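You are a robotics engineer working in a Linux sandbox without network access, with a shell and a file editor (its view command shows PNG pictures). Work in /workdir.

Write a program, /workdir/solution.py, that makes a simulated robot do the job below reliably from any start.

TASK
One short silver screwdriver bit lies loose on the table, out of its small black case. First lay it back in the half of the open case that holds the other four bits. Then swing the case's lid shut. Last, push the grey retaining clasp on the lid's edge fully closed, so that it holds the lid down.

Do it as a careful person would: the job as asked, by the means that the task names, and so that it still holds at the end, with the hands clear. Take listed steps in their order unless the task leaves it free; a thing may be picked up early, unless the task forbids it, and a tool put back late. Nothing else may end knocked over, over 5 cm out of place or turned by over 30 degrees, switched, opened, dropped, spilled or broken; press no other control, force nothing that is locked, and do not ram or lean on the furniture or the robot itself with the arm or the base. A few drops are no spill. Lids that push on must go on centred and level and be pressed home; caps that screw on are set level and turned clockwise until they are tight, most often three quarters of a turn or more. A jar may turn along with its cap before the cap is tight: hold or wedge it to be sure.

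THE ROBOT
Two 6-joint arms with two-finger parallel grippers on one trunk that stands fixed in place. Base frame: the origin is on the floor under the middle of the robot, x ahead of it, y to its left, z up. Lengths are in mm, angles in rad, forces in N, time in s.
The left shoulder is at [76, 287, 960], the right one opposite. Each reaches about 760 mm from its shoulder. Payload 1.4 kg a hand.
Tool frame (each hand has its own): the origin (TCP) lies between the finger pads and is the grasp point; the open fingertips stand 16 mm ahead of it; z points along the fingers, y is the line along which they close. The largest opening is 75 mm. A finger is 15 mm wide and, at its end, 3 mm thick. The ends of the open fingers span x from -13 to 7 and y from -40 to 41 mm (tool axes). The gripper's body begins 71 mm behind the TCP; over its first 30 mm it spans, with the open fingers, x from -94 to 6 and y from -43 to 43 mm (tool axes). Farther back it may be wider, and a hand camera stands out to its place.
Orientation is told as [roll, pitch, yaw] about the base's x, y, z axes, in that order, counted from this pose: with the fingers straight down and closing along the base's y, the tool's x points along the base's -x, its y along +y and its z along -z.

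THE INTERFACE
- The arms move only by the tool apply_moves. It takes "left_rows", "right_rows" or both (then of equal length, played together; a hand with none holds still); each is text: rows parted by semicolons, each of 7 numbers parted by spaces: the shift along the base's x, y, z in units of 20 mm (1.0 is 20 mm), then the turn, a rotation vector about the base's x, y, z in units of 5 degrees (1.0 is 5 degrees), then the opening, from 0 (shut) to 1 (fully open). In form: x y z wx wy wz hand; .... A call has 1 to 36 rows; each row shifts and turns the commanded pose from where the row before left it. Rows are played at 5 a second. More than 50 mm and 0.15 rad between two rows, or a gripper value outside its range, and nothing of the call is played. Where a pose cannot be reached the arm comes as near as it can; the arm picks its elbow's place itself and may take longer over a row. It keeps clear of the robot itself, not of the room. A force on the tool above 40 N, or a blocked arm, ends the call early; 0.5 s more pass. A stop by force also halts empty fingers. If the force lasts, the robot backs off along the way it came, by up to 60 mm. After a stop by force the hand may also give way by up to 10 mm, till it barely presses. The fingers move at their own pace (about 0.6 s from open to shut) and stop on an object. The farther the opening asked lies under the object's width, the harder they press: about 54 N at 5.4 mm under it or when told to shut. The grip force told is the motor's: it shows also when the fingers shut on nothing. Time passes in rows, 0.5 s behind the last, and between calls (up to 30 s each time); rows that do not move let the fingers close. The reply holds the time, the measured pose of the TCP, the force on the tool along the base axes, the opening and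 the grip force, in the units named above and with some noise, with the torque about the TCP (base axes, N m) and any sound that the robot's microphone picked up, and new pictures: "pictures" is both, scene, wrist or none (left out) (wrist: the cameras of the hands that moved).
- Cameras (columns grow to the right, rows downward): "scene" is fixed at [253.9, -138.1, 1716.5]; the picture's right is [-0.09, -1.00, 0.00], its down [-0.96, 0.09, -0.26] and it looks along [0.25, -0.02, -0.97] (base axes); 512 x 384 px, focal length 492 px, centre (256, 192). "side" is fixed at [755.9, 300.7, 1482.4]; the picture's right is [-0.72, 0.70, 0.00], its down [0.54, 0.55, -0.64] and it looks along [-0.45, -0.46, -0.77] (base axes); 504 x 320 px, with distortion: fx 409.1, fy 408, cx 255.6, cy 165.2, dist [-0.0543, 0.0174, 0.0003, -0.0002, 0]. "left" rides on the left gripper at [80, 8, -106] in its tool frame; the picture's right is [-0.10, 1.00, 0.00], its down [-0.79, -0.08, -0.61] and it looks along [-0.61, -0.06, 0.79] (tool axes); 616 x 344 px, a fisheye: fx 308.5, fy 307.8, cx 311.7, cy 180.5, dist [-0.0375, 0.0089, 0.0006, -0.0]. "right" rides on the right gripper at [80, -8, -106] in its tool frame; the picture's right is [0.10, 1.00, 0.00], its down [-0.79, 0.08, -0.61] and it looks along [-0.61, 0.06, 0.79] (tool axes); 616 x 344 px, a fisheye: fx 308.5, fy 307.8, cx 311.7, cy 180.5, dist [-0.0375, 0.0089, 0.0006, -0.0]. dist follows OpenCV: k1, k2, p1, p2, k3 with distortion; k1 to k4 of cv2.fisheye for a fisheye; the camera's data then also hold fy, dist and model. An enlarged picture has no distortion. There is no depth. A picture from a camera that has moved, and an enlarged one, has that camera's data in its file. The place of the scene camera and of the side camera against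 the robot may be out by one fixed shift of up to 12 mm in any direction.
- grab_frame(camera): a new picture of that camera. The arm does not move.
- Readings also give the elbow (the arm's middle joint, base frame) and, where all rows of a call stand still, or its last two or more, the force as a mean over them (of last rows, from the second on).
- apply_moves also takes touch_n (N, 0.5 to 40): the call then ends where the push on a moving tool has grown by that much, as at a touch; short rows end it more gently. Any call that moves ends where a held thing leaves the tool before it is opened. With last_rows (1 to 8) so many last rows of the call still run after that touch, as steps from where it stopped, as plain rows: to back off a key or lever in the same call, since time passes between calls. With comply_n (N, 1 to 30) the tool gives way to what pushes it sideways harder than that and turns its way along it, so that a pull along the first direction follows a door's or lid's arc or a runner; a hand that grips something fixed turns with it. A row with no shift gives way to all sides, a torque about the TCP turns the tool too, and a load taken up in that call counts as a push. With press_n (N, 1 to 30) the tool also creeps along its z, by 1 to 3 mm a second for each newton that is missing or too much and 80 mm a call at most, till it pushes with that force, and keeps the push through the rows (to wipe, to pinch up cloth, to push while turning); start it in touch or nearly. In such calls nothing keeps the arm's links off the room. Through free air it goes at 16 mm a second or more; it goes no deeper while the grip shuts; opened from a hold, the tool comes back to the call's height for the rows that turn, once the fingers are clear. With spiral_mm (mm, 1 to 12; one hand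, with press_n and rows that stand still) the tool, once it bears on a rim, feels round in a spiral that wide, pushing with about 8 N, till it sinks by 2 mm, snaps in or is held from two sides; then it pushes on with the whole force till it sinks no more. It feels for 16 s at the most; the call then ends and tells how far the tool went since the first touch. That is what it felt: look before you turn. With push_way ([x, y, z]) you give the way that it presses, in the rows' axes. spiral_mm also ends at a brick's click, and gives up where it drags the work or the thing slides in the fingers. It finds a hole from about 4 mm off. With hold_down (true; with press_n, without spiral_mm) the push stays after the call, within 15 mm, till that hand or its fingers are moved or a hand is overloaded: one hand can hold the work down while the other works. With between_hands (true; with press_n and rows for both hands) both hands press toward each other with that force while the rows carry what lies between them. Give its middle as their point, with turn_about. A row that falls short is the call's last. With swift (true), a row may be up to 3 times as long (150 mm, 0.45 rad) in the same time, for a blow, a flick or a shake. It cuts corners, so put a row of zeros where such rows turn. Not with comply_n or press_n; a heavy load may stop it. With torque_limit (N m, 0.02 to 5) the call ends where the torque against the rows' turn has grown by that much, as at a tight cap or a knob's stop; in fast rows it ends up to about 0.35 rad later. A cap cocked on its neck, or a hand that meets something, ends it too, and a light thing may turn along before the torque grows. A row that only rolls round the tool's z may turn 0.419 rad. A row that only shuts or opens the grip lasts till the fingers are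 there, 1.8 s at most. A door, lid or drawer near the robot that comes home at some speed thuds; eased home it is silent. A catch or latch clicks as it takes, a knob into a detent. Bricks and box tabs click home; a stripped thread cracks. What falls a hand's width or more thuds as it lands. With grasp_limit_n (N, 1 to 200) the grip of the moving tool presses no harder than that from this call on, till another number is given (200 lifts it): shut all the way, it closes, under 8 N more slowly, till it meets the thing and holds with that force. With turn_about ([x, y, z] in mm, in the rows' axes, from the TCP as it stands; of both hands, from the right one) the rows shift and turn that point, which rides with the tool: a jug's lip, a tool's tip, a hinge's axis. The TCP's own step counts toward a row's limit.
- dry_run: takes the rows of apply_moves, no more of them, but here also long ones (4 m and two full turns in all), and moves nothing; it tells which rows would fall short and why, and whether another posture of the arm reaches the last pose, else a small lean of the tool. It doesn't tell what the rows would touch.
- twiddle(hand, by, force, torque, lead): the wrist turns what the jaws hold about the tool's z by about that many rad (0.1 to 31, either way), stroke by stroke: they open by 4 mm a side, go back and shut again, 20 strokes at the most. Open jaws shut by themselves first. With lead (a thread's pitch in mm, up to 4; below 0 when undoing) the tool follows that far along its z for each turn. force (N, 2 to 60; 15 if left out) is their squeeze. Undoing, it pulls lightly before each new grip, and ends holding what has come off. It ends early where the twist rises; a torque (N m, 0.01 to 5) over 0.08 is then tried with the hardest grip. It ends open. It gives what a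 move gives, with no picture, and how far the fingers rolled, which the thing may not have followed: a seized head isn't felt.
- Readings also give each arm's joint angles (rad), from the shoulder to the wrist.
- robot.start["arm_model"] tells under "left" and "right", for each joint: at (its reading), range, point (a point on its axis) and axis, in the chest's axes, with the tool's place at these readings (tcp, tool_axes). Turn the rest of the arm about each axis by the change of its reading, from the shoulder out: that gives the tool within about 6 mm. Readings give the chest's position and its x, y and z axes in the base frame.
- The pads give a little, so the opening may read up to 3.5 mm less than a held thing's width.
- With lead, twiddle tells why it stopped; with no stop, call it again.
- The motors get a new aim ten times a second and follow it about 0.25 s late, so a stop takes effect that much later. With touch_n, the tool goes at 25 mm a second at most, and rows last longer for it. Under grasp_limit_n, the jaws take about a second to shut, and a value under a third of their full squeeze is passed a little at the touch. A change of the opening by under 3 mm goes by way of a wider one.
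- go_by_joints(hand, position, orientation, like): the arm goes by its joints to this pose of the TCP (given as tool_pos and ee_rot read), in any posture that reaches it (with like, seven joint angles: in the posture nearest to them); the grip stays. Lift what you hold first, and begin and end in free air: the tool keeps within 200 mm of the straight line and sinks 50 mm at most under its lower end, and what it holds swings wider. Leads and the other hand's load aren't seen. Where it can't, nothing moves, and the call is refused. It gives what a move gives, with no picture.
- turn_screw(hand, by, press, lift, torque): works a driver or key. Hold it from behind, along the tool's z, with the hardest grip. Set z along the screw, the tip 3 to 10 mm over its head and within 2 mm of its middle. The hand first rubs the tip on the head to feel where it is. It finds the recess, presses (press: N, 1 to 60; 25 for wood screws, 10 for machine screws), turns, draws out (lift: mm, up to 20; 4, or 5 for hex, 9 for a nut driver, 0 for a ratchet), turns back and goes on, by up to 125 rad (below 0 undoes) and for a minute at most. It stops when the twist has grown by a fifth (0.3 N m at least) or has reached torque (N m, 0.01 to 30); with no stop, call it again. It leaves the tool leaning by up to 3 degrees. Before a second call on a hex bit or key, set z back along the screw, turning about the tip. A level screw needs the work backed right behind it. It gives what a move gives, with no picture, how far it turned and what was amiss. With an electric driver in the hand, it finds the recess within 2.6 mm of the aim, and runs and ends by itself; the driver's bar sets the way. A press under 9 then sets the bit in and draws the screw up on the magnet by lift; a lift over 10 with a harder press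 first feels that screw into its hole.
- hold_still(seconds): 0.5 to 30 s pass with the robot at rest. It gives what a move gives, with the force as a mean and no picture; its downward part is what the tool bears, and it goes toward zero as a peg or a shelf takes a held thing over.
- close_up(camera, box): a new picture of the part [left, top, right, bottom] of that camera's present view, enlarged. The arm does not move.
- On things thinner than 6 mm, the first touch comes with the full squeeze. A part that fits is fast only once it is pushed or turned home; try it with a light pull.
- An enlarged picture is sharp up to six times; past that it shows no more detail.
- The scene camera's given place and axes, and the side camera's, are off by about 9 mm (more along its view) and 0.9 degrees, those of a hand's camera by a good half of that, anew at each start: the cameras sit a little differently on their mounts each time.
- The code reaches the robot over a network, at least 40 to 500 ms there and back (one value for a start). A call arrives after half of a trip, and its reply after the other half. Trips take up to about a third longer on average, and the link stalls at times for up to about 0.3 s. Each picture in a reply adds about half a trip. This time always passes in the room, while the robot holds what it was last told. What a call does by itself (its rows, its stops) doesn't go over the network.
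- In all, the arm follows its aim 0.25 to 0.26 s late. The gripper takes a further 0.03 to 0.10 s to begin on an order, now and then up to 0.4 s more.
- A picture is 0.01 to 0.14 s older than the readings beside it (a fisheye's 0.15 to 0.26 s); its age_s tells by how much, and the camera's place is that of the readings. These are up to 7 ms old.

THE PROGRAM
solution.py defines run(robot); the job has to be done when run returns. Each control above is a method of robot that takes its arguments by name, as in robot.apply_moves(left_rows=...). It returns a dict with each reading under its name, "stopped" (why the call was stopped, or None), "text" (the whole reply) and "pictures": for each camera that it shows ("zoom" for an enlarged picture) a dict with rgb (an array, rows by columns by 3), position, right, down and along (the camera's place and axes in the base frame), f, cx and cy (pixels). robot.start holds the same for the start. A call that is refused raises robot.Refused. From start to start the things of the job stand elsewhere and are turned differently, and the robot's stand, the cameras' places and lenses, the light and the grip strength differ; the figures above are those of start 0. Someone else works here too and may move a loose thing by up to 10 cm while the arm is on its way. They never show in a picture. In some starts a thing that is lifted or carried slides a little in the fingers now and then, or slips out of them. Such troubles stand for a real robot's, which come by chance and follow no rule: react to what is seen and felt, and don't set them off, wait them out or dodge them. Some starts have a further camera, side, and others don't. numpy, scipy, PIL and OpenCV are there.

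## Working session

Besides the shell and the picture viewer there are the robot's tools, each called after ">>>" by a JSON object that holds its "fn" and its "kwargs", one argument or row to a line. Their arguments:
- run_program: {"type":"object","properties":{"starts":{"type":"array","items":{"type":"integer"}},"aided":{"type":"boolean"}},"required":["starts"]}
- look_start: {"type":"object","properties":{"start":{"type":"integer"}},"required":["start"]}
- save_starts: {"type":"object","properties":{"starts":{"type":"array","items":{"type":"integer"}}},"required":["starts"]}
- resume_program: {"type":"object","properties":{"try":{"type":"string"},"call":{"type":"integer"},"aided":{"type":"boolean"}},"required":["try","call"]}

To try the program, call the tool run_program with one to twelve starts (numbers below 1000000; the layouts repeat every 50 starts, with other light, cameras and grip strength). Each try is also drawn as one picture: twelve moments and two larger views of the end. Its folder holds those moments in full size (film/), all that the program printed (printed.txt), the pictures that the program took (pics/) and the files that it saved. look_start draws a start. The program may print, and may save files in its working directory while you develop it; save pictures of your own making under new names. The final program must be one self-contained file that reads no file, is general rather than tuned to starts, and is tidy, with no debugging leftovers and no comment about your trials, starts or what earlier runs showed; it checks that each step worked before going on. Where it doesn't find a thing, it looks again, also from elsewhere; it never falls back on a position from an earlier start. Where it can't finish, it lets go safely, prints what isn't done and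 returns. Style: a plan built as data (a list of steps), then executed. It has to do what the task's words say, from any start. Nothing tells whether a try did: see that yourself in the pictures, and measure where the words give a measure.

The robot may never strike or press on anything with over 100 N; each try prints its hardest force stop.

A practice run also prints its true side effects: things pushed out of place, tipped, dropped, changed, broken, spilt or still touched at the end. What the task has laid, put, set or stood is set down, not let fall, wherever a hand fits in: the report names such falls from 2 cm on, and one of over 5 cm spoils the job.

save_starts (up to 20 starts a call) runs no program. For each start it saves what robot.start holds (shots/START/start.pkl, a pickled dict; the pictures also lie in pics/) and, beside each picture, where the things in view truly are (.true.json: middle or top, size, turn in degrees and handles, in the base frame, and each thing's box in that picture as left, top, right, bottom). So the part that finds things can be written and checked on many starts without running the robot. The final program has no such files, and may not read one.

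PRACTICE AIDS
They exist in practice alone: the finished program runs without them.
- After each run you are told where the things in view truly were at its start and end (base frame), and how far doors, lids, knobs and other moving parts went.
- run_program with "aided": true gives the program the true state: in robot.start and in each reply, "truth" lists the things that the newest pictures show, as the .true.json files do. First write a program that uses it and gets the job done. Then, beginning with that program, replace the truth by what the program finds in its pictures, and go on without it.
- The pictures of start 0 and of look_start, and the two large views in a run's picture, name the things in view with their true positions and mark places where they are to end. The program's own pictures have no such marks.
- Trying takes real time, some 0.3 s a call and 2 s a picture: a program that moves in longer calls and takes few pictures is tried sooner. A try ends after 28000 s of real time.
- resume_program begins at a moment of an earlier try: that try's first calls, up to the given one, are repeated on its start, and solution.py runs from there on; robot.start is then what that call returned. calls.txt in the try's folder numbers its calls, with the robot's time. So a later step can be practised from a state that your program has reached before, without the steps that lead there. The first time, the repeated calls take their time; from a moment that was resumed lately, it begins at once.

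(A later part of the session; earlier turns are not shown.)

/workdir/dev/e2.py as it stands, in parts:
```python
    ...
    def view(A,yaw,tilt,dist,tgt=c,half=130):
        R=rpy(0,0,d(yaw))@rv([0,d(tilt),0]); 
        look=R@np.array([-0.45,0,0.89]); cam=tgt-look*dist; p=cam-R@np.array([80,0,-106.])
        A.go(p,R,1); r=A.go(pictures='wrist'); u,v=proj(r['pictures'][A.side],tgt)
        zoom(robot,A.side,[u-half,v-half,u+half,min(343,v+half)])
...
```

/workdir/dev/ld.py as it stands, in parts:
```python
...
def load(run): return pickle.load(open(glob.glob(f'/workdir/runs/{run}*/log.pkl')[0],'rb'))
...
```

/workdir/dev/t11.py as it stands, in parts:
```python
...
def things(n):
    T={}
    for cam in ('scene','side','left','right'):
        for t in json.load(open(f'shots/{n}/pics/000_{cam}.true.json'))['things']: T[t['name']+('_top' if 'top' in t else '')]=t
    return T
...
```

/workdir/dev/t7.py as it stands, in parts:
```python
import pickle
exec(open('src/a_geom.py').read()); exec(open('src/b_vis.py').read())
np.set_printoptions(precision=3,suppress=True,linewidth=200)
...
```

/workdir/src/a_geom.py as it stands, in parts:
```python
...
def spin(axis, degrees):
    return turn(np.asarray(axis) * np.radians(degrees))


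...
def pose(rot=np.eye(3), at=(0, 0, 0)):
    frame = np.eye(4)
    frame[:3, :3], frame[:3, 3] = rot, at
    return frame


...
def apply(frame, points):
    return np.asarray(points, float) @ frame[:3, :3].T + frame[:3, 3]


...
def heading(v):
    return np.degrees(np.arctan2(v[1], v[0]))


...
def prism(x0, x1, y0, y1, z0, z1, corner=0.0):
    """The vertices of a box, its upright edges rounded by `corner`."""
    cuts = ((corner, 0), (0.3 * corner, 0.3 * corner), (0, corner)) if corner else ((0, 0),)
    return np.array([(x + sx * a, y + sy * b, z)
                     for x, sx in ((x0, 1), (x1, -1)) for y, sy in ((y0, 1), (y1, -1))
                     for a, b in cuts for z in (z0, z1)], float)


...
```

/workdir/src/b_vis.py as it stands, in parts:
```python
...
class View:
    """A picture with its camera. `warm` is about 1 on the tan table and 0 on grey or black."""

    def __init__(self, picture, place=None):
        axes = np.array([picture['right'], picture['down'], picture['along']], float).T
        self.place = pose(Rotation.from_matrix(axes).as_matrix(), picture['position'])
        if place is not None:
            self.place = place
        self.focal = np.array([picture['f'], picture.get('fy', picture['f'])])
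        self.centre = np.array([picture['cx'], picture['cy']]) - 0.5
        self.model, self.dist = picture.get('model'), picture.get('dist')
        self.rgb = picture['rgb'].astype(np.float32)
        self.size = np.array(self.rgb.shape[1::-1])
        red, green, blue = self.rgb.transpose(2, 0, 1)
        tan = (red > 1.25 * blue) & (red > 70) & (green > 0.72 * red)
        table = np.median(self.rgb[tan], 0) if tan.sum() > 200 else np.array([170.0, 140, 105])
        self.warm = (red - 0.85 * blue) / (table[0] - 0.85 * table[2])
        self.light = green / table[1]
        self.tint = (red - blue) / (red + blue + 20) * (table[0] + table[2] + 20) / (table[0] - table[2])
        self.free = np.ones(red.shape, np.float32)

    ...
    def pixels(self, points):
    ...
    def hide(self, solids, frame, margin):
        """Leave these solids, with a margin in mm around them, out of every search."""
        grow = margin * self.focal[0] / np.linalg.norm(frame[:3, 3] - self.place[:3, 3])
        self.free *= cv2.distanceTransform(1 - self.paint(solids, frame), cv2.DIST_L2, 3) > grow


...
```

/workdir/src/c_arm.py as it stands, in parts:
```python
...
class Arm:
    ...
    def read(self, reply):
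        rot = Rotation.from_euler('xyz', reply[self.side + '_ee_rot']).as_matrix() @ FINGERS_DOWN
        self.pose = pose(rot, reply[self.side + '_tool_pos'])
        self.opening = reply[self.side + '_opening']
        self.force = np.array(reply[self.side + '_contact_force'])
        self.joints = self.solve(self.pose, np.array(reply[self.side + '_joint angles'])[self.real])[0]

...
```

```bash
cd /workdir; python3 - <<'E'
s=open('src/b_vis.py').read()
old=s[s.index("        red, green, blue = self.rgb.transpose(2, 0, 1)"):s.index("        self.free = np.ones")]
new='''        red, green, blue = self.rgb.transpose(2, 0, 1)
        tan = (red - blue) * (green > 0.68 * red)
        table = np.median(self.rgb[tan >= 0.6 * max(np.percentile(tan, 92), 0)], 0) + 1
        red, self.light, blue = (self.rgb / table).transpose(2, 0, 1)
        self.warm = (red - 0.53 * blue) / 0.47
        self.pale = np.clip((blue - red) / (0.19 * (blue + red) + 0.05), -0.5, 1.2)
'''
s=s.replace(old,new)
s=s.replace('''    """A picture with its camera. `warm` is about 1 on the tan table and 0 on grey or black."""''','''    """A picture with its camera, and its colours measured against the tan of the table.

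    On the table, `light` and `warm` are 1 and `pale` is 0. `warm` is low on dark grey;
    `pale` is 1 on any grey or silver. `free` is 0 where the robot's own hand is seen.
    """''')
s+='''

def search(view, plane, half, step, yaws, rate):
    """Redraw the picture on a plane, and find the place and yaw on it that `rate` likes best.

    `rate` is given mean(channel, x0, x1, y0, y1, default): the mean over a box round each place.
    """
    count = 2 * int(half / step) + 1
    axis = (np.arange(count) - count // 2) * step
    spots = view.pixels(apply(plane, np.dstack([*np.meshgrid(axis, axis), np.zeros((count, count))])))
    fine = np.linalg.norm(spots[count // 2, count // 2] - spots[count // 2, count // 2 + 1])
    layers = np.dstack([view.warm, view.pale, view.light, np.ones_like(view.free)]) * view.free[..., None]
    layers = cv2.remap(cv2.GaussianBlur(layers, (0, 0), 0.4 * fine), spots.astype(np.float32), None, cv2.INTER_LINEAR)
    pad = int(130 / step)
    best = (-np.inf, plane)
    for yaw in yaws:
        turned = cv2.warpAffine(layers, cv2.getRotationMatrix2D((count // 2, count // 2), yaw, 1), (count, count))
        sums = [np.pad(cv2.integral(layer), pad, mode='edge') for layer in cv2.split(turned)]

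        def mean(channel, x0, x1, y0, y1, default):
            c0, c1, r0, r1 = (pad + int(np.floor(v / step + 1)) for v in (x0, x1, y0, y1))
            total, seen = (s[r1:r1 + count, c1:c1 + count] - s[r0:r0 + count, c1:c1 + count]
                           - s[r1:r1 + count, c0:c0 + count] + s[r0:r0 + count, c0:c0 + count]
                           for s in (sums[('warm', 'pale', 'light').index(channel)], sums[3]))
            return np.where(seen > 0.4 * (c1 - c0) * (r1 - r0), total / np.maximum(seen, 1e-6), default)

        score = cv2.GaussianBlur(rate(mean), (0, 0), 0.8)
        row, col = np.unravel_index(score.argmax(), score.shape)
        if score[row, col] > best[0]:
            best = (score[row, col], plane @ pose(spin(Z, yaw)) @ pose(at=(axis[col], axis[row], 0)))
    return best


def rate_bit(mean):
    """A pale shaft and then a dark tip along +x, with bare table all round them."""
    sides = (-25, 25, 6.5, 10), (-25, 25, -10, -6.5), (-35, -30, -5, 5), (30, 35, -5, 5)
    clutter = np.max([np.abs(mean('pale', *box, 0.1)) for box in sides], 0)
    ground = np.min([mean('light', *box, 0.85) for box in sides[:2] + sides[3:]], 0)
    shaft = np.minimum(mean('pale', -25, -8, -3, 3, 0), mean('pale', -8, 9, -3, 3, 0)) - clutter
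    tip = 1 - mean('light', 9, 24, -2, 2, 1) / np.maximum(ground, 0.3)
    return np.minimum(shaft, tip) + 0.4 * (shaft + tip) - mean('pale', -30, -25, -3, 3, 0).clip(0) * 0.15


def rate_case(far):
    """A dark slab that reaches from the front wall to y = `far`, with bare table round it."""
    def rate(mean):
        middle = (far - 33) / 2
        inside = np.max([mean('warm', x, x + 48, y0, y1, 1) for x in (-48, 0)
                         for y0, y1 in ((-29, middle), (middle, far - 4))], 0)
        sides = (-66, -57, -33, far), (57, 66, -33, far), (-52, 52, -48, -39), (-52, 52, far + 6, far + 15)
        around = np.array([mean('warm', *box, 0.6).clip(0, 1) for box in sides])
        bits = mean('light', -36, 36, -14, 14, 0) - mean('light', -36, 36, far - 47, far - 19, 0)
        return (around.min(0) + around.mean(0)) / 2 - np.abs(inside) + 0.3 * bits.clip(-0.3, 0.3)
    return rate
'''
open('src/b_vis.py','w').write(s)
E
cat > dev/t14.py <<'E'
exec(open('/workdir/dev/t11.py').read().split("if __name__")[0])
import time
for n in range(int(sys.argv[1]),int(sys.argv[2])):
    st=pickle.load(open(f'shots/{n}/start.pkl','rb')); T=things(n); b=T['narrow slotted bit']; c=np.array(T['bit case_top']['top']); s=''
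    for cam in ('scene','side'):
        v=View(st['pictures'][cam]); t0=time.time()
        sc,f=search(v,pose(at=(450,-80,803)),380,1.5,range(0,360,10),rate_bit); t1=time.time()
        s+=' | bit %.2f d %3.0f yaw %4.0f'%(sc,np.linalg.norm(f[:2,3]-b['centre'][:2]),(heading(f[:3,0])-b['yaw']+180)%360-180)
        sc,f=search(v,pose(at=(450,0,812)),380,3,range(0,360,10),rate_case(102)); t2=time.time()
        s+='  case %.2f d %3.0f yaw %4.0f'%(sc,np.linalg.norm(f[:2,3]-c[:2]),heading(f[:3,0]))
    print(n,s,'%.1f %.1f'%(t1-t0,t2-t1),flush=True)
E
python3 dev/t14.py 0 25 > a.txt & python3 dev/t14.py 25 50 > b.txt; wait; cat a.txt b.txt; rm a.txt b.txt
```

```text
0  | bit 0.76 d  23 yaw    0  case 0.53 d  19 yaw    0 | bit 0.60 d   5 yaw    0  case 0.57 d   5 yaw    0 2.3 0.4
1  | bit 0.69 d  14 yaw    1  case 0.47 d  12 yaw    0 | bit 0.52 d   6 yaw    1  case 0.41 d   8 yaw    0 1.9 0.3
2  | bit 0.56 d  17 yaw    3  case 0.49 d  20 yaw    0 | bit 0.52 d 320 yaw -147  case 0.58 d   4 yaw    0 2.0 0.4
3  | bit 0.57 d 273 yaw -134  case 0.44 d  15 yaw    0 | bit 0.64 d   3 yaw   -4  case 0.39 d   5 yaw    0 1.8 0.5
4  | bit 0.73 d  21 yaw    3  case 0.57 d  23 yaw    0 | bit 0.48 d  18 yaw    3  case 0.39 d  11 yaw   10 1.7 0.3
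5  | bit 0.71 d 341 yaw -107  case 0.55 d  16 yaw    0 | bit 0.76 d   3 yaw    3  case 0.49 d   4 yaw    0 1.5 0.3
6  | bit 0.58 d 254 yaw   82  case 0.51 d   4 yaw    0 | bit 0.57 d 336 yaw  -58  case 0.47 d  11 yaw    0 1.6 0.3
7  | bit 0.63 d   4 yaw   -0  case 0.54 d   3 yaw    0 | bit 0.41 d 272 yaw -110  case 0.42 d  31 yaw   10 1.6 0.3
8  | bit 0.70 d  11 yaw   -4  case 0.50 d  10 yaw    0 | bit 0.62 d   8 yaw   -4  case 0.50 d  13 yaw    0 1.5 0.3
9  | bit 0.61 d 391 yaw  -13  case 0.49 d  17 yaw    0 | bit 0.73 d 218 yaw  157  case 0.34 d  21 yaw    0 1.8 0.3
10  | bit 0.68 d   8 yaw    2  case 0.57 d   8 yaw    0 | bit 0.63 d   3 yaw    2  case 0.53 d   3 yaw    0 1.8 0.3
11  | bit 0.64 d  12 yaw    5  case 0.54 d  13 yaw    0 | bit 0.55 d   8 yaw    5  case 0.53 d  10 yaw    0 1.7 0.3
12  | bit 0.57 d  17 yaw    2  case 0.49 d  14 yaw    0 | bit 0.51 d  11 yaw    2  case 0.52 d   8 yaw    0 1.8 0.3
13  | bit 0.80 d  12 yaw   -1  case 0.53 d  13 yaw    0 | bit 0.51 d   4 yaw    9  case 0.48 d   3 yaw    0 1.7 0.4
14  | bit 0.58 d  10 yaw   -3  case 0.56 d   7 yaw    0 | bit 0.73 d  11 yaw    7  case 0.54 d  10 yaw    0 1.9 0.3
15  | bit 0.61 d  15 yaw    0  case 0.53 d  18 yaw    0 | bit 0.57 d  23 yaw    0  case 0.41 d  18 yaw    0 1.9 0.3
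16  | bit 0.64 d   9 yaw   -4  case 0.33 d 301 yaw   90 | bit 0.47 d 170 yaw   66  case 0.51 d   7 yaw    0 1.8 0.3
17  | bit 0.82 d 344 yaw  -25  case 0.51 d   9 yaw    0 | bit 0.76 d  10 yaw    5  case 0.38 d   9 yaw    0 1.7 0.3
18  | bit 0.56 d  27 yaw    5  case 0.53 d  26 yaw    0 | bit 0.50 d   6 yaw   -5  case 0.49 d   6 yaw    0 1.6 0.3
19  | bit 0.64 d  34 yaw   -1  case 0.41 d  33 yaw    0 | bit 0.62 d  11 yaw   -1  case 0.47 d  10 yaw    0 1.7 0.3
20  | bit 0.75 d   9 yaw   -1  case 0.52 d   9 yaw    0 | bit 0.60 d   6 yaw   -1  case 0.49 d   9 yaw    0 1.8 0.4
21  | bit 0.63 d  23 yaw    2  case 0.56 d  25 yaw    0 | bit 0.41 d 356 yaw   42  case 0.50 d  10 yaw    0 1.7 0.3
22  | bit 0.67 d  31 yaw   -0  case 0.52 d  31 yaw    0 | bit 0.75 d 180 yaw  -40  case 0.43 d   7 yaw    0 1.6 0.3
23  | bit 0.54 d  14 yaw   -0  case 0.53 d  12 yaw    0 | bit 0.57 d  15 yaw   -0  case 0.52 d  14 yaw    0 1.8 0.4
24  | bit 0.57 d  19 yaw   -5  case 0.37 d  17 yaw    0 | bit 0.64 d   3 yaw    5  case 0.44 d   4 yaw    0 1.8 0.4
25  | bit 0.56 d   4 yaw    6  case 0.52 d   1 yaw    0 | bit 0.52 d 178 yaw -104  case 0.31 d 457 yaw   10 2.3 0.3
26  | bit 0.66 d  16 yaw   -1  case 0.54 d  14 yaw    0 | bit 0.52 d 194 yaw  -31  case 0.51 d  13 yaw    0 1.8 0.4
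27  | bit 0.47 d  11 yaw    4  case 0.51 d  15 yaw    0 | bit 0.43 d 282 yaw  124  case 0.51 d   6 yaw    0 2.0 0.4
28  | bit 0.68 d  16 yaw    2  case 0.55 d  15 yaw    0 | bit 0.66 d   8 yaw    2  case 0.48 d   5 yaw    0 1.9 0.4
29  | bit 0.55 d  20 yaw    5  case 0.54 d  22 yaw    0 | bit 0.62 d 100 yaw   65  case 0.50 d  14 yaw    0 1.8 0.3
30  | bit 0.73 d   7 yaw    1  case 0.53 d  11 yaw    0 | bit 0.55 d  13 yaw    1  case 0.44 d   9 yaw    0 1.5 0.4
31  | bit 0.76 d  16 yaw   -2  case 0.56 d  16 yaw    0 | bit 0.65 d   8 yaw    8  case 0.42 d   9 yaw    0 1.8 0.4
32  | bit 0.62 d   9 yaw    3  case 0.57 d  13 yaw    0 | bit 0.57 d   8 yaw   -7  case 0.51 d   6 yaw    0 1.8 0.3
33  | bit 0.59 d   9 yaw    6  case 0.47 d  17 yaw    0 | bit 0.59 d   8 yaw   -4  case 0.53 d  10 yaw    0 1.7 0.3
34  | bit 0.60 d  14 yaw  177  case 0.46 d 397 yaw   80 | bit 0.63 d   7 yaw   -3  case 0.53 d   8 yaw    0 2.0 0.3
35  | bit 0.65 d  15 yaw    2  case 0.52 d  14 yaw    0 | bit 0.63 d  10 yaw    2  case 0.54 d   8 yaw    0 1.9 0.4
36  | bit 0.54 d  25 yaw   -3  case 0.52 d  26 yaw    0 | bit 0.57 d   4 yaw   -3  case 0.52 d   5 yaw    0 1.8 0.3
37  | bit 0.69 d   9 yaw   -1  case 0.51 d   8 yaw    0 | bit 0.58 d  16 yaw    9  case 0.41 d  13 yaw    0 1.6 0.3
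38  | bit 0.65 d   4 yaw    1  case 0.55 d   8 yaw    0 | bit 0.77 d   8 yaw    1  case 0.41 d  10 yaw    0 1.7 0.4
39  | bit 0.61 d   7 yaw   -1  case 0.53 d   4 yaw    0 | bit 0.73 d  10 yaw   -1  case 0.53 d  13 yaw    0 1.8 0.4
40  | bit 0.70 d  14 yaw    5  case 0.55 d  16 yaw    0 | bit 0.51 d  14 yaw    5  case 0.53 d  19 yaw    0 1.7 0.3
41  | bit 0.51 d  13 yaw    6  case 0.55 d  13 yaw    0 | bit 0.52 d  11 yaw    6  case 0.50 d  10 yaw    0 1.9 0.4
42  | bit 0.71 d  13 yaw    1  case 0.51 d  15 yaw    0 | bit 0.65 d  18 yaw    1  case 0.38 d  21 yaw    0 1.9 0.3
43  | bit 0.62 d  12 yaw   -0  case 0.53 d  12 yaw    0 | bit 0.57 d 326 yaw   -0  case 0.39 d   7 yaw    0 1.8 0.3
44  | bit 0.68 d   7 yaw   -1  case 0.53 d   9 yaw    0 | bit 0.75 d   7 yaw   -1  case 0.48 d  10 yaw    0 1.8 0.4
45  | bit 0.77 d  11 yaw    5  case 0.50 d  12 yaw    0 | bit 0.56 d  14 yaw   -5  case 0.48 d  11 yaw    0 1.8 0.3
46  | bit 0.70 d  16 yaw    4  case 0.52 d  17 yaw    0 | bit 0.52 d 246 yaw  144  case 0.50 d   9 yaw    0 1.7 0.3
47  | bit 0.62 d   6 yaw    4  case 0.52 d   8 yaw    0 | bit 0.71 d   5 yaw    4  case 0.51 d   5 yaw    0 1.7 0.3
48  | bit 0.66 d  21 yaw    6  case 0.50 d  20 yaw    0 | bit 0.42 d  20 yaw    6  case 0.37 d  16 yaw   10 1.9 0.3
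49  | bit 0.61 d  23 yaw   -1  case 0.56 d  26 yaw    0 | bit 0.56 d   2 yaw   -1  case 0.48 d   1 yaw    0 1.8 0.4
```

```bash
cd /workdir; python3 - <<'E'
s=open('src/b_vis.py').read()
s=s.replace('''        self.free = np.ones''','''        self.odd = np.minimum(np.hypot(self.pale, 8 * (red - self.light) / (red + self.light + 0.2)), 1.2)
        self.free = np.ones''')
s=s.replace("np.dstack([view.warm, view.pale, view.light, np.ones_like(view.free)]) * view.free[..., None]\n    layers = cv2.remap(cv2.GaussianBlur(layers, (0, 0), 0.4 * fine), spots.astype(np.float32), None, cv2.INTER_LINEAR)",
"{name: cv2.remap(cv2.GaussianBlur(getattr(view, name) * view.free, (0, 0), 0.4 * fine),\n                              spots.astype(np.float32), None, cv2.INTER_LINEAR)\n              for name in ('warm', 'pale', 'light', 'odd', 'free')}")
s=s.replace('''        turned = cv2.warpAffine(layers, cv2.getRotationMatrix2D((count // 2, count // 2), yaw, 1), (count, count))
        sums = [np.pad(cv2.integral(layer), pad, mode='edge') for layer in cv2.split(turned)]
''','''        rotation = cv2.getRotationMatrix2D((count // 2, count // 2), yaw, 1)
        sums = {name: np.pad(cv2.integral(cv2.warpAffine(layer, rotation, (count, count)), sdepth=cv2.CV_32F),
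                             pad, mode='edge') for name, layer in layers.items()}
''')
s=s.replace("for s in (sums[('warm', 'pale', 'light').index(channel)], sums[3]))","for s in (sums[channel], sums['free']))")
s=s.replace("total / np.maximum(seen, 1e-6), default)","total / np.maximum(seen, 0.1), np.float32(default))")
s=s.replace("clutter = np.max([np.abs(mean('pale', *box, 0.1)) for box in sides], 0)","clutter = np.max([mean('odd', *box, 0.2) for box in sides], 0) - 0.08")
s=s.replace("    return np.minimum(shaft, tip) + 0.4 * (shaft + tip) - mean('pale', -30, -25, -3, 3, 0).clip(0) * 0.15","    return np.minimum(shaft, tip) + 0.4 * (shaft + tip) - 0.15 * mean('pale', -30, -25, -3, 3, 0) - clutter")
open('src/b_vis.py','w').write(s)
E
cat > dev/t14.py <<'E'
exec(open('/workdir/dev/t11.py').read().split("if __name__")[0])
import time
ims=[]
for n in range(int(sys.argv[1]),int(sys.argv[2])):
    st=pickle.load(open(f'shots/{n}/start.pkl','rb')); T=things(n); b=T['narrow slotted bit']; c=np.array(T['bit case_top']['top']); s=''
    for cam in ('scene','side'):
        v=View(st['pictures'][cam]); t0=time.time()
        sc,f=search(v,pose(at=(450,-80,803)),380,1.5,range(0,360,10),rate_bit); t1=time.time()
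        s+=' | bit %.2f d %3.0f yaw %4.0f'%(sc,np.linalg.norm(f[:2,3]-b['centre'][:2]),(heading(f[:3,0])-b['yaw']+180)%360-180)
        v.hide([prism(-45,45,-45,45,0,1)],pose(at=b['centre']),0)
        sc,f=search(v,pose(at=(450,-80,803)),380,1.5,range(0,360,10),rate_bit)
        s+=' false %.2f at %s'%(sc,(f[:2,3]-c[:2]).round())
    print(n,s,'%.1f'%(t1-t0),flush=True)
E
python3 dev/t14.py 0 25 > a.txt & python3 dev/t14.py 25 50 > b.txt; wait; cat a.txt b.txt; rm a.txt b.txt
```

```text
0  | bit 0.66 d  23 yaw    0 false 0.07 at [137.  88.] | bit 0.59 d   5 yaw    0 false 0.13 at [117. -33.] 1.1
1  | bit 0.69 d  16 yaw    1 false 0.17 at [256.  91.] | bit 0.48 d   6 yaw    1 false 0.15 at [ 84. -92.] 1.0
2  | bit 0.46 d  19 yaw    3 false 0.07 at [ -71. -329.] | bit 0.36 d   6 yaw   -7 false 0.16 at [ -39. -319.] 1.1
3  | bit 0.54 d  21 yaw    6 false 0.13 at [251.  68.] | bit 0.66 d   4 yaw   -4 false 0.13 at [124.  92.] 1.1
4  | bit 0.71 d  21 yaw    3 false 0.08 at [111.  30.] | bit 0.46 d  18 yaw    3 false 0.13 at [ -54. -319.] 1.2
5  | bit 0.60 d  17 yaw    3 false 0.25 at [-132.  244.] | bit 0.75 d   3 yaw    3 false 0.14 at [-136. -317.] 0.9
6  | bit 0.06 d 404 yaw -148 false 0.06 at [119. 105.] | bit 0.24 d   6 yaw   -8 false 0.14 at [  47. -370.] 1.2
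7  | bit 0.67 d   4 yaw   -0 false 0.12 at [103.  48.] | bit 0.42 d  37 yaw   -0 false 0.14 at [ 60. -80.] 1.2
8  | bit 0.60 d  11 yaw   -4 false 0.15 at [237.  65.] | bit 0.69 d   8 yaw   -4 false 0.15 at [124. -46.] 0.9
9  | bit 0.49 d  15 yaw   -3 false 0.33 at [ -62. -508.] | bit 0.62 d  19 yaw   -3 false 0.13 at [-19. 146.] 1.1
10  | bit 0.66 d   8 yaw    2 false 0.12 at [129. -38.] | bit 0.64 d   3 yaw    2 false 0.14 at [-130.  -17.] 0.9
11  | bit 0.64 d  12 yaw    5 false 0.13 at [105. -31.] | bit 0.51 d   8 yaw    5 false 0.17 at [ -56. -434.] 0.9
12  | bit 0.55 d  17 yaw    2 false 0.11 at [156. -79.] | bit 0.56 d  11 yaw    2 false 0.16 at [-119.  -44.] 0.9
13  | bit 0.81 d  12 yaw   -1 false 0.18 at [-168.  246.] | bit 0.47 d   4 yaw    9 false 0.14 at [117. -38.] 0.9
14  | bit 0.55 d  10 yaw   -3 false 0.13 at [261.  70.] | bit 0.72 d  11 yaw    7 false 0.12 at [-133. -449.] 0.9
15  | bit 0.61 d  15 yaw    0 false 0.10 at [135. -28.] | bit 0.56 d  23 yaw    0 false 0.15 at [-170.  -81.] 1.2
16  | bit 0.60 d   9 yaw   -4 false 0.11 at [102.  95.] | bit 0.28 d   7 yaw   -4 false 0.11 at [-140. -305.] 0.9
17  | bit 0.59 d   8 yaw    5 false 0.12 at [-143. -307.] | bit 0.77 d  10 yaw    5 false 0.15 at [-224. -181.] 0.9
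18  | bit 0.57 d  27 yaw    5 false 0.12 at [76. 68.] | bit 0.51 d   4 yaw   -5 false 0.18 at [-260.  -28.] 0.9
19  | bit 0.60 d  34 yaw   -1 false 0.19 at [295. 109.] | bit 0.63 d  11 yaw   -1 false 0.48 at [-378. -169.] 1.0
20  | bit 0.73 d   9 yaw   -1 false 0.10 at [ -42. -321.] | bit 0.56 d   6 yaw   -1 false 0.16 at [-261.    9.] 1.0
21  | bit 0.61 d  23 yaw    2 false 0.18 at [238.  99.] | bit 0.32 d  10 yaw    2 false 0.16 at [130. -75.] 1.0
22  | bit 0.66 d  31 yaw   -0 false 0.11 at [ 11. 264.] | bit 0.57 d   6 yaw   -0 false 0.22 at [-309.   29.] 0.9
23  | bit 0.53 d  14 yaw   -0 false 0.09 at [105.  65.] | bit 0.54 d  15 yaw   -0 false 0.13 at [105.  67.] 0.9
24  | bit 0.58 d  19 yaw   -5 false 0.18 at [271.  90.] | bit 0.67 d   3 yaw    5 false 0.14 at [-135. -313.] 0.9
25  | bit 0.56 d   4 yaw    6 false 0.10 at [-149.  -84.] | bit 0.36 d   8 yaw   -4 false 0.16 at [245.  45.] 1.1
26  | bit 0.64 d  16 yaw   -1 false 0.43 at [-38. 290.] | bit 0.56 d  16 yaw   -1 false 0.13 at [-143.  -11.] 0.9
27  | bit 0.49 d  11 yaw    4 false 0.13 at [106.  39.] | bit 0.13 d 280 yaw  -76 false 0.13 at [-86. 174.] 1.1
28  | bit 0.64 d  16 yaw    2 false 0.09 at [112. -50.] | bit 0.63 d   7 yaw    2 false 0.14 at [ -28. -314.] 1.3
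29  | bit 0.53 d  20 yaw    5 false 0.13 at [92. 32.] | bit 0.39 d  15 yaw    5 false 0.11 at [-82. 158.] 1.0
30  | bit 0.67 d   7 yaw    1 false 0.14 at [239.  84.] | bit 0.59 d  11 yaw    1 false 0.18 at [-263.  -67.] 1.1
31  | bit 0.74 d  16 yaw   -2 false 0.09 at [-137.  115.] | bit 0.63 d   8 yaw    8 false 0.13 at [134. -78.] 1.1
32  | bit 0.58 d   9 yaw    3 false 0.08 at [103.  99.] | bit 0.51 d   8 yaw   -7 false 0.12 at [ -21. -313.] 0.9
33  | bit 0.54 d  10 yaw    6 false 0.10 at [227.  83.] | bit 0.55 d   8 yaw   -4 false 0.13 at [-54. 165.] 0.9
34  | bit 0.33 d  14 yaw  177 false 0.61 at [-123. -164.] | bit 0.61 d   7 yaw   -3 false 0.15 at [-156.  -78.] 0.9
35  | bit 0.62 d  15 yaw    2 false 0.10 at [103.  99.] | bit 0.62 d  10 yaw    2 false 0.15 at [ -37. -327.] 0.9
36  | bit 0.56 d  25 yaw   -3 false 0.14 at [ -30. -297.] | bit 0.55 d   4 yaw   -3 false 0.16 at [ -30. -320.] 0.9
37  | bit 0.56 d   9 yaw   -1 false 0.12 at [246.  74.] | bit 0.57 d  16 yaw    9 false 0.16 at [ 66. 116.] 0.9
38  | bit 0.64 d   4 yaw    1 false 0.12 at [95. 56.] | bit 0.73 d   8 yaw    1 false 0.16 at [ -66. -427.] 1.0
39  | bit 0.60 d   7 yaw   -1 false 0.13 at [107.  48.] | bit 0.71 d  10 yaw   -1 false 0.10 at [95. 62.] 0.9
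40  | bit 0.63 d  14 yaw    5 false 0.08 at [115. 114.] | bit 0.53 d  14 yaw    5 false 0.13 at [-146.  -96.] 0.9
41  | bit 0.49 d  13 yaw    6 false 0.11 at [244.  57.] | bit 0.53 d   9 yaw   -4 false 0.14 at [-133.  -27.] 0.9
42  | bit 0.71 d  13 yaw    1 false 0.12 at [-127. -314.] | bit 0.65 d  18 yaw    1 false 0.12 at [-157.  -67.] 1.0
43  | bit 0.63 d  12 yaw   -0 false 0.12 at [ -84. -337.] | bit 0.51 d  10 yaw  -10 false 0.22 at [-155.  291.] 0.9
44  | bit 0.69 d   7 yaw   -1 false 0.08 at [112. 109.] | bit 0.74 d   7 yaw   -1 false 0.14 at [-144.  -82.] 0.9
45  | bit 0.77 d  11 yaw    5 false 0.13 at [241.  88.] | bit 0.53 d  14 yaw   -5 false 0.14 at [ -95. -329.] 1.1
46  | bit 0.68 d  16 yaw    4 false 0.24 at [-258. -145.] | bit 0.12 d 158 yaw  -46 false 0.12 at [ 56. -54.] 1.0
47  | bit 0.63 d   6 yaw    4 false 0.14 at [97. 60.] | bit 0.69 d   5 yaw    4 false 0.13 at [-153.  -77.] 1.1
48  | bit 0.62 d  22 yaw    6 false 0.11 at [ -92. -347.] | bit 0.40 d  20 yaw    6 false 0.13 at [113. -80.] 0.9
49  | bit 0.62 d  23 yaw   -1 false 0.11 at [ 93. -28.] | bit 0.57 d   2 yaw   -1 false 0.15 at [-140. -313.] 1.2
```

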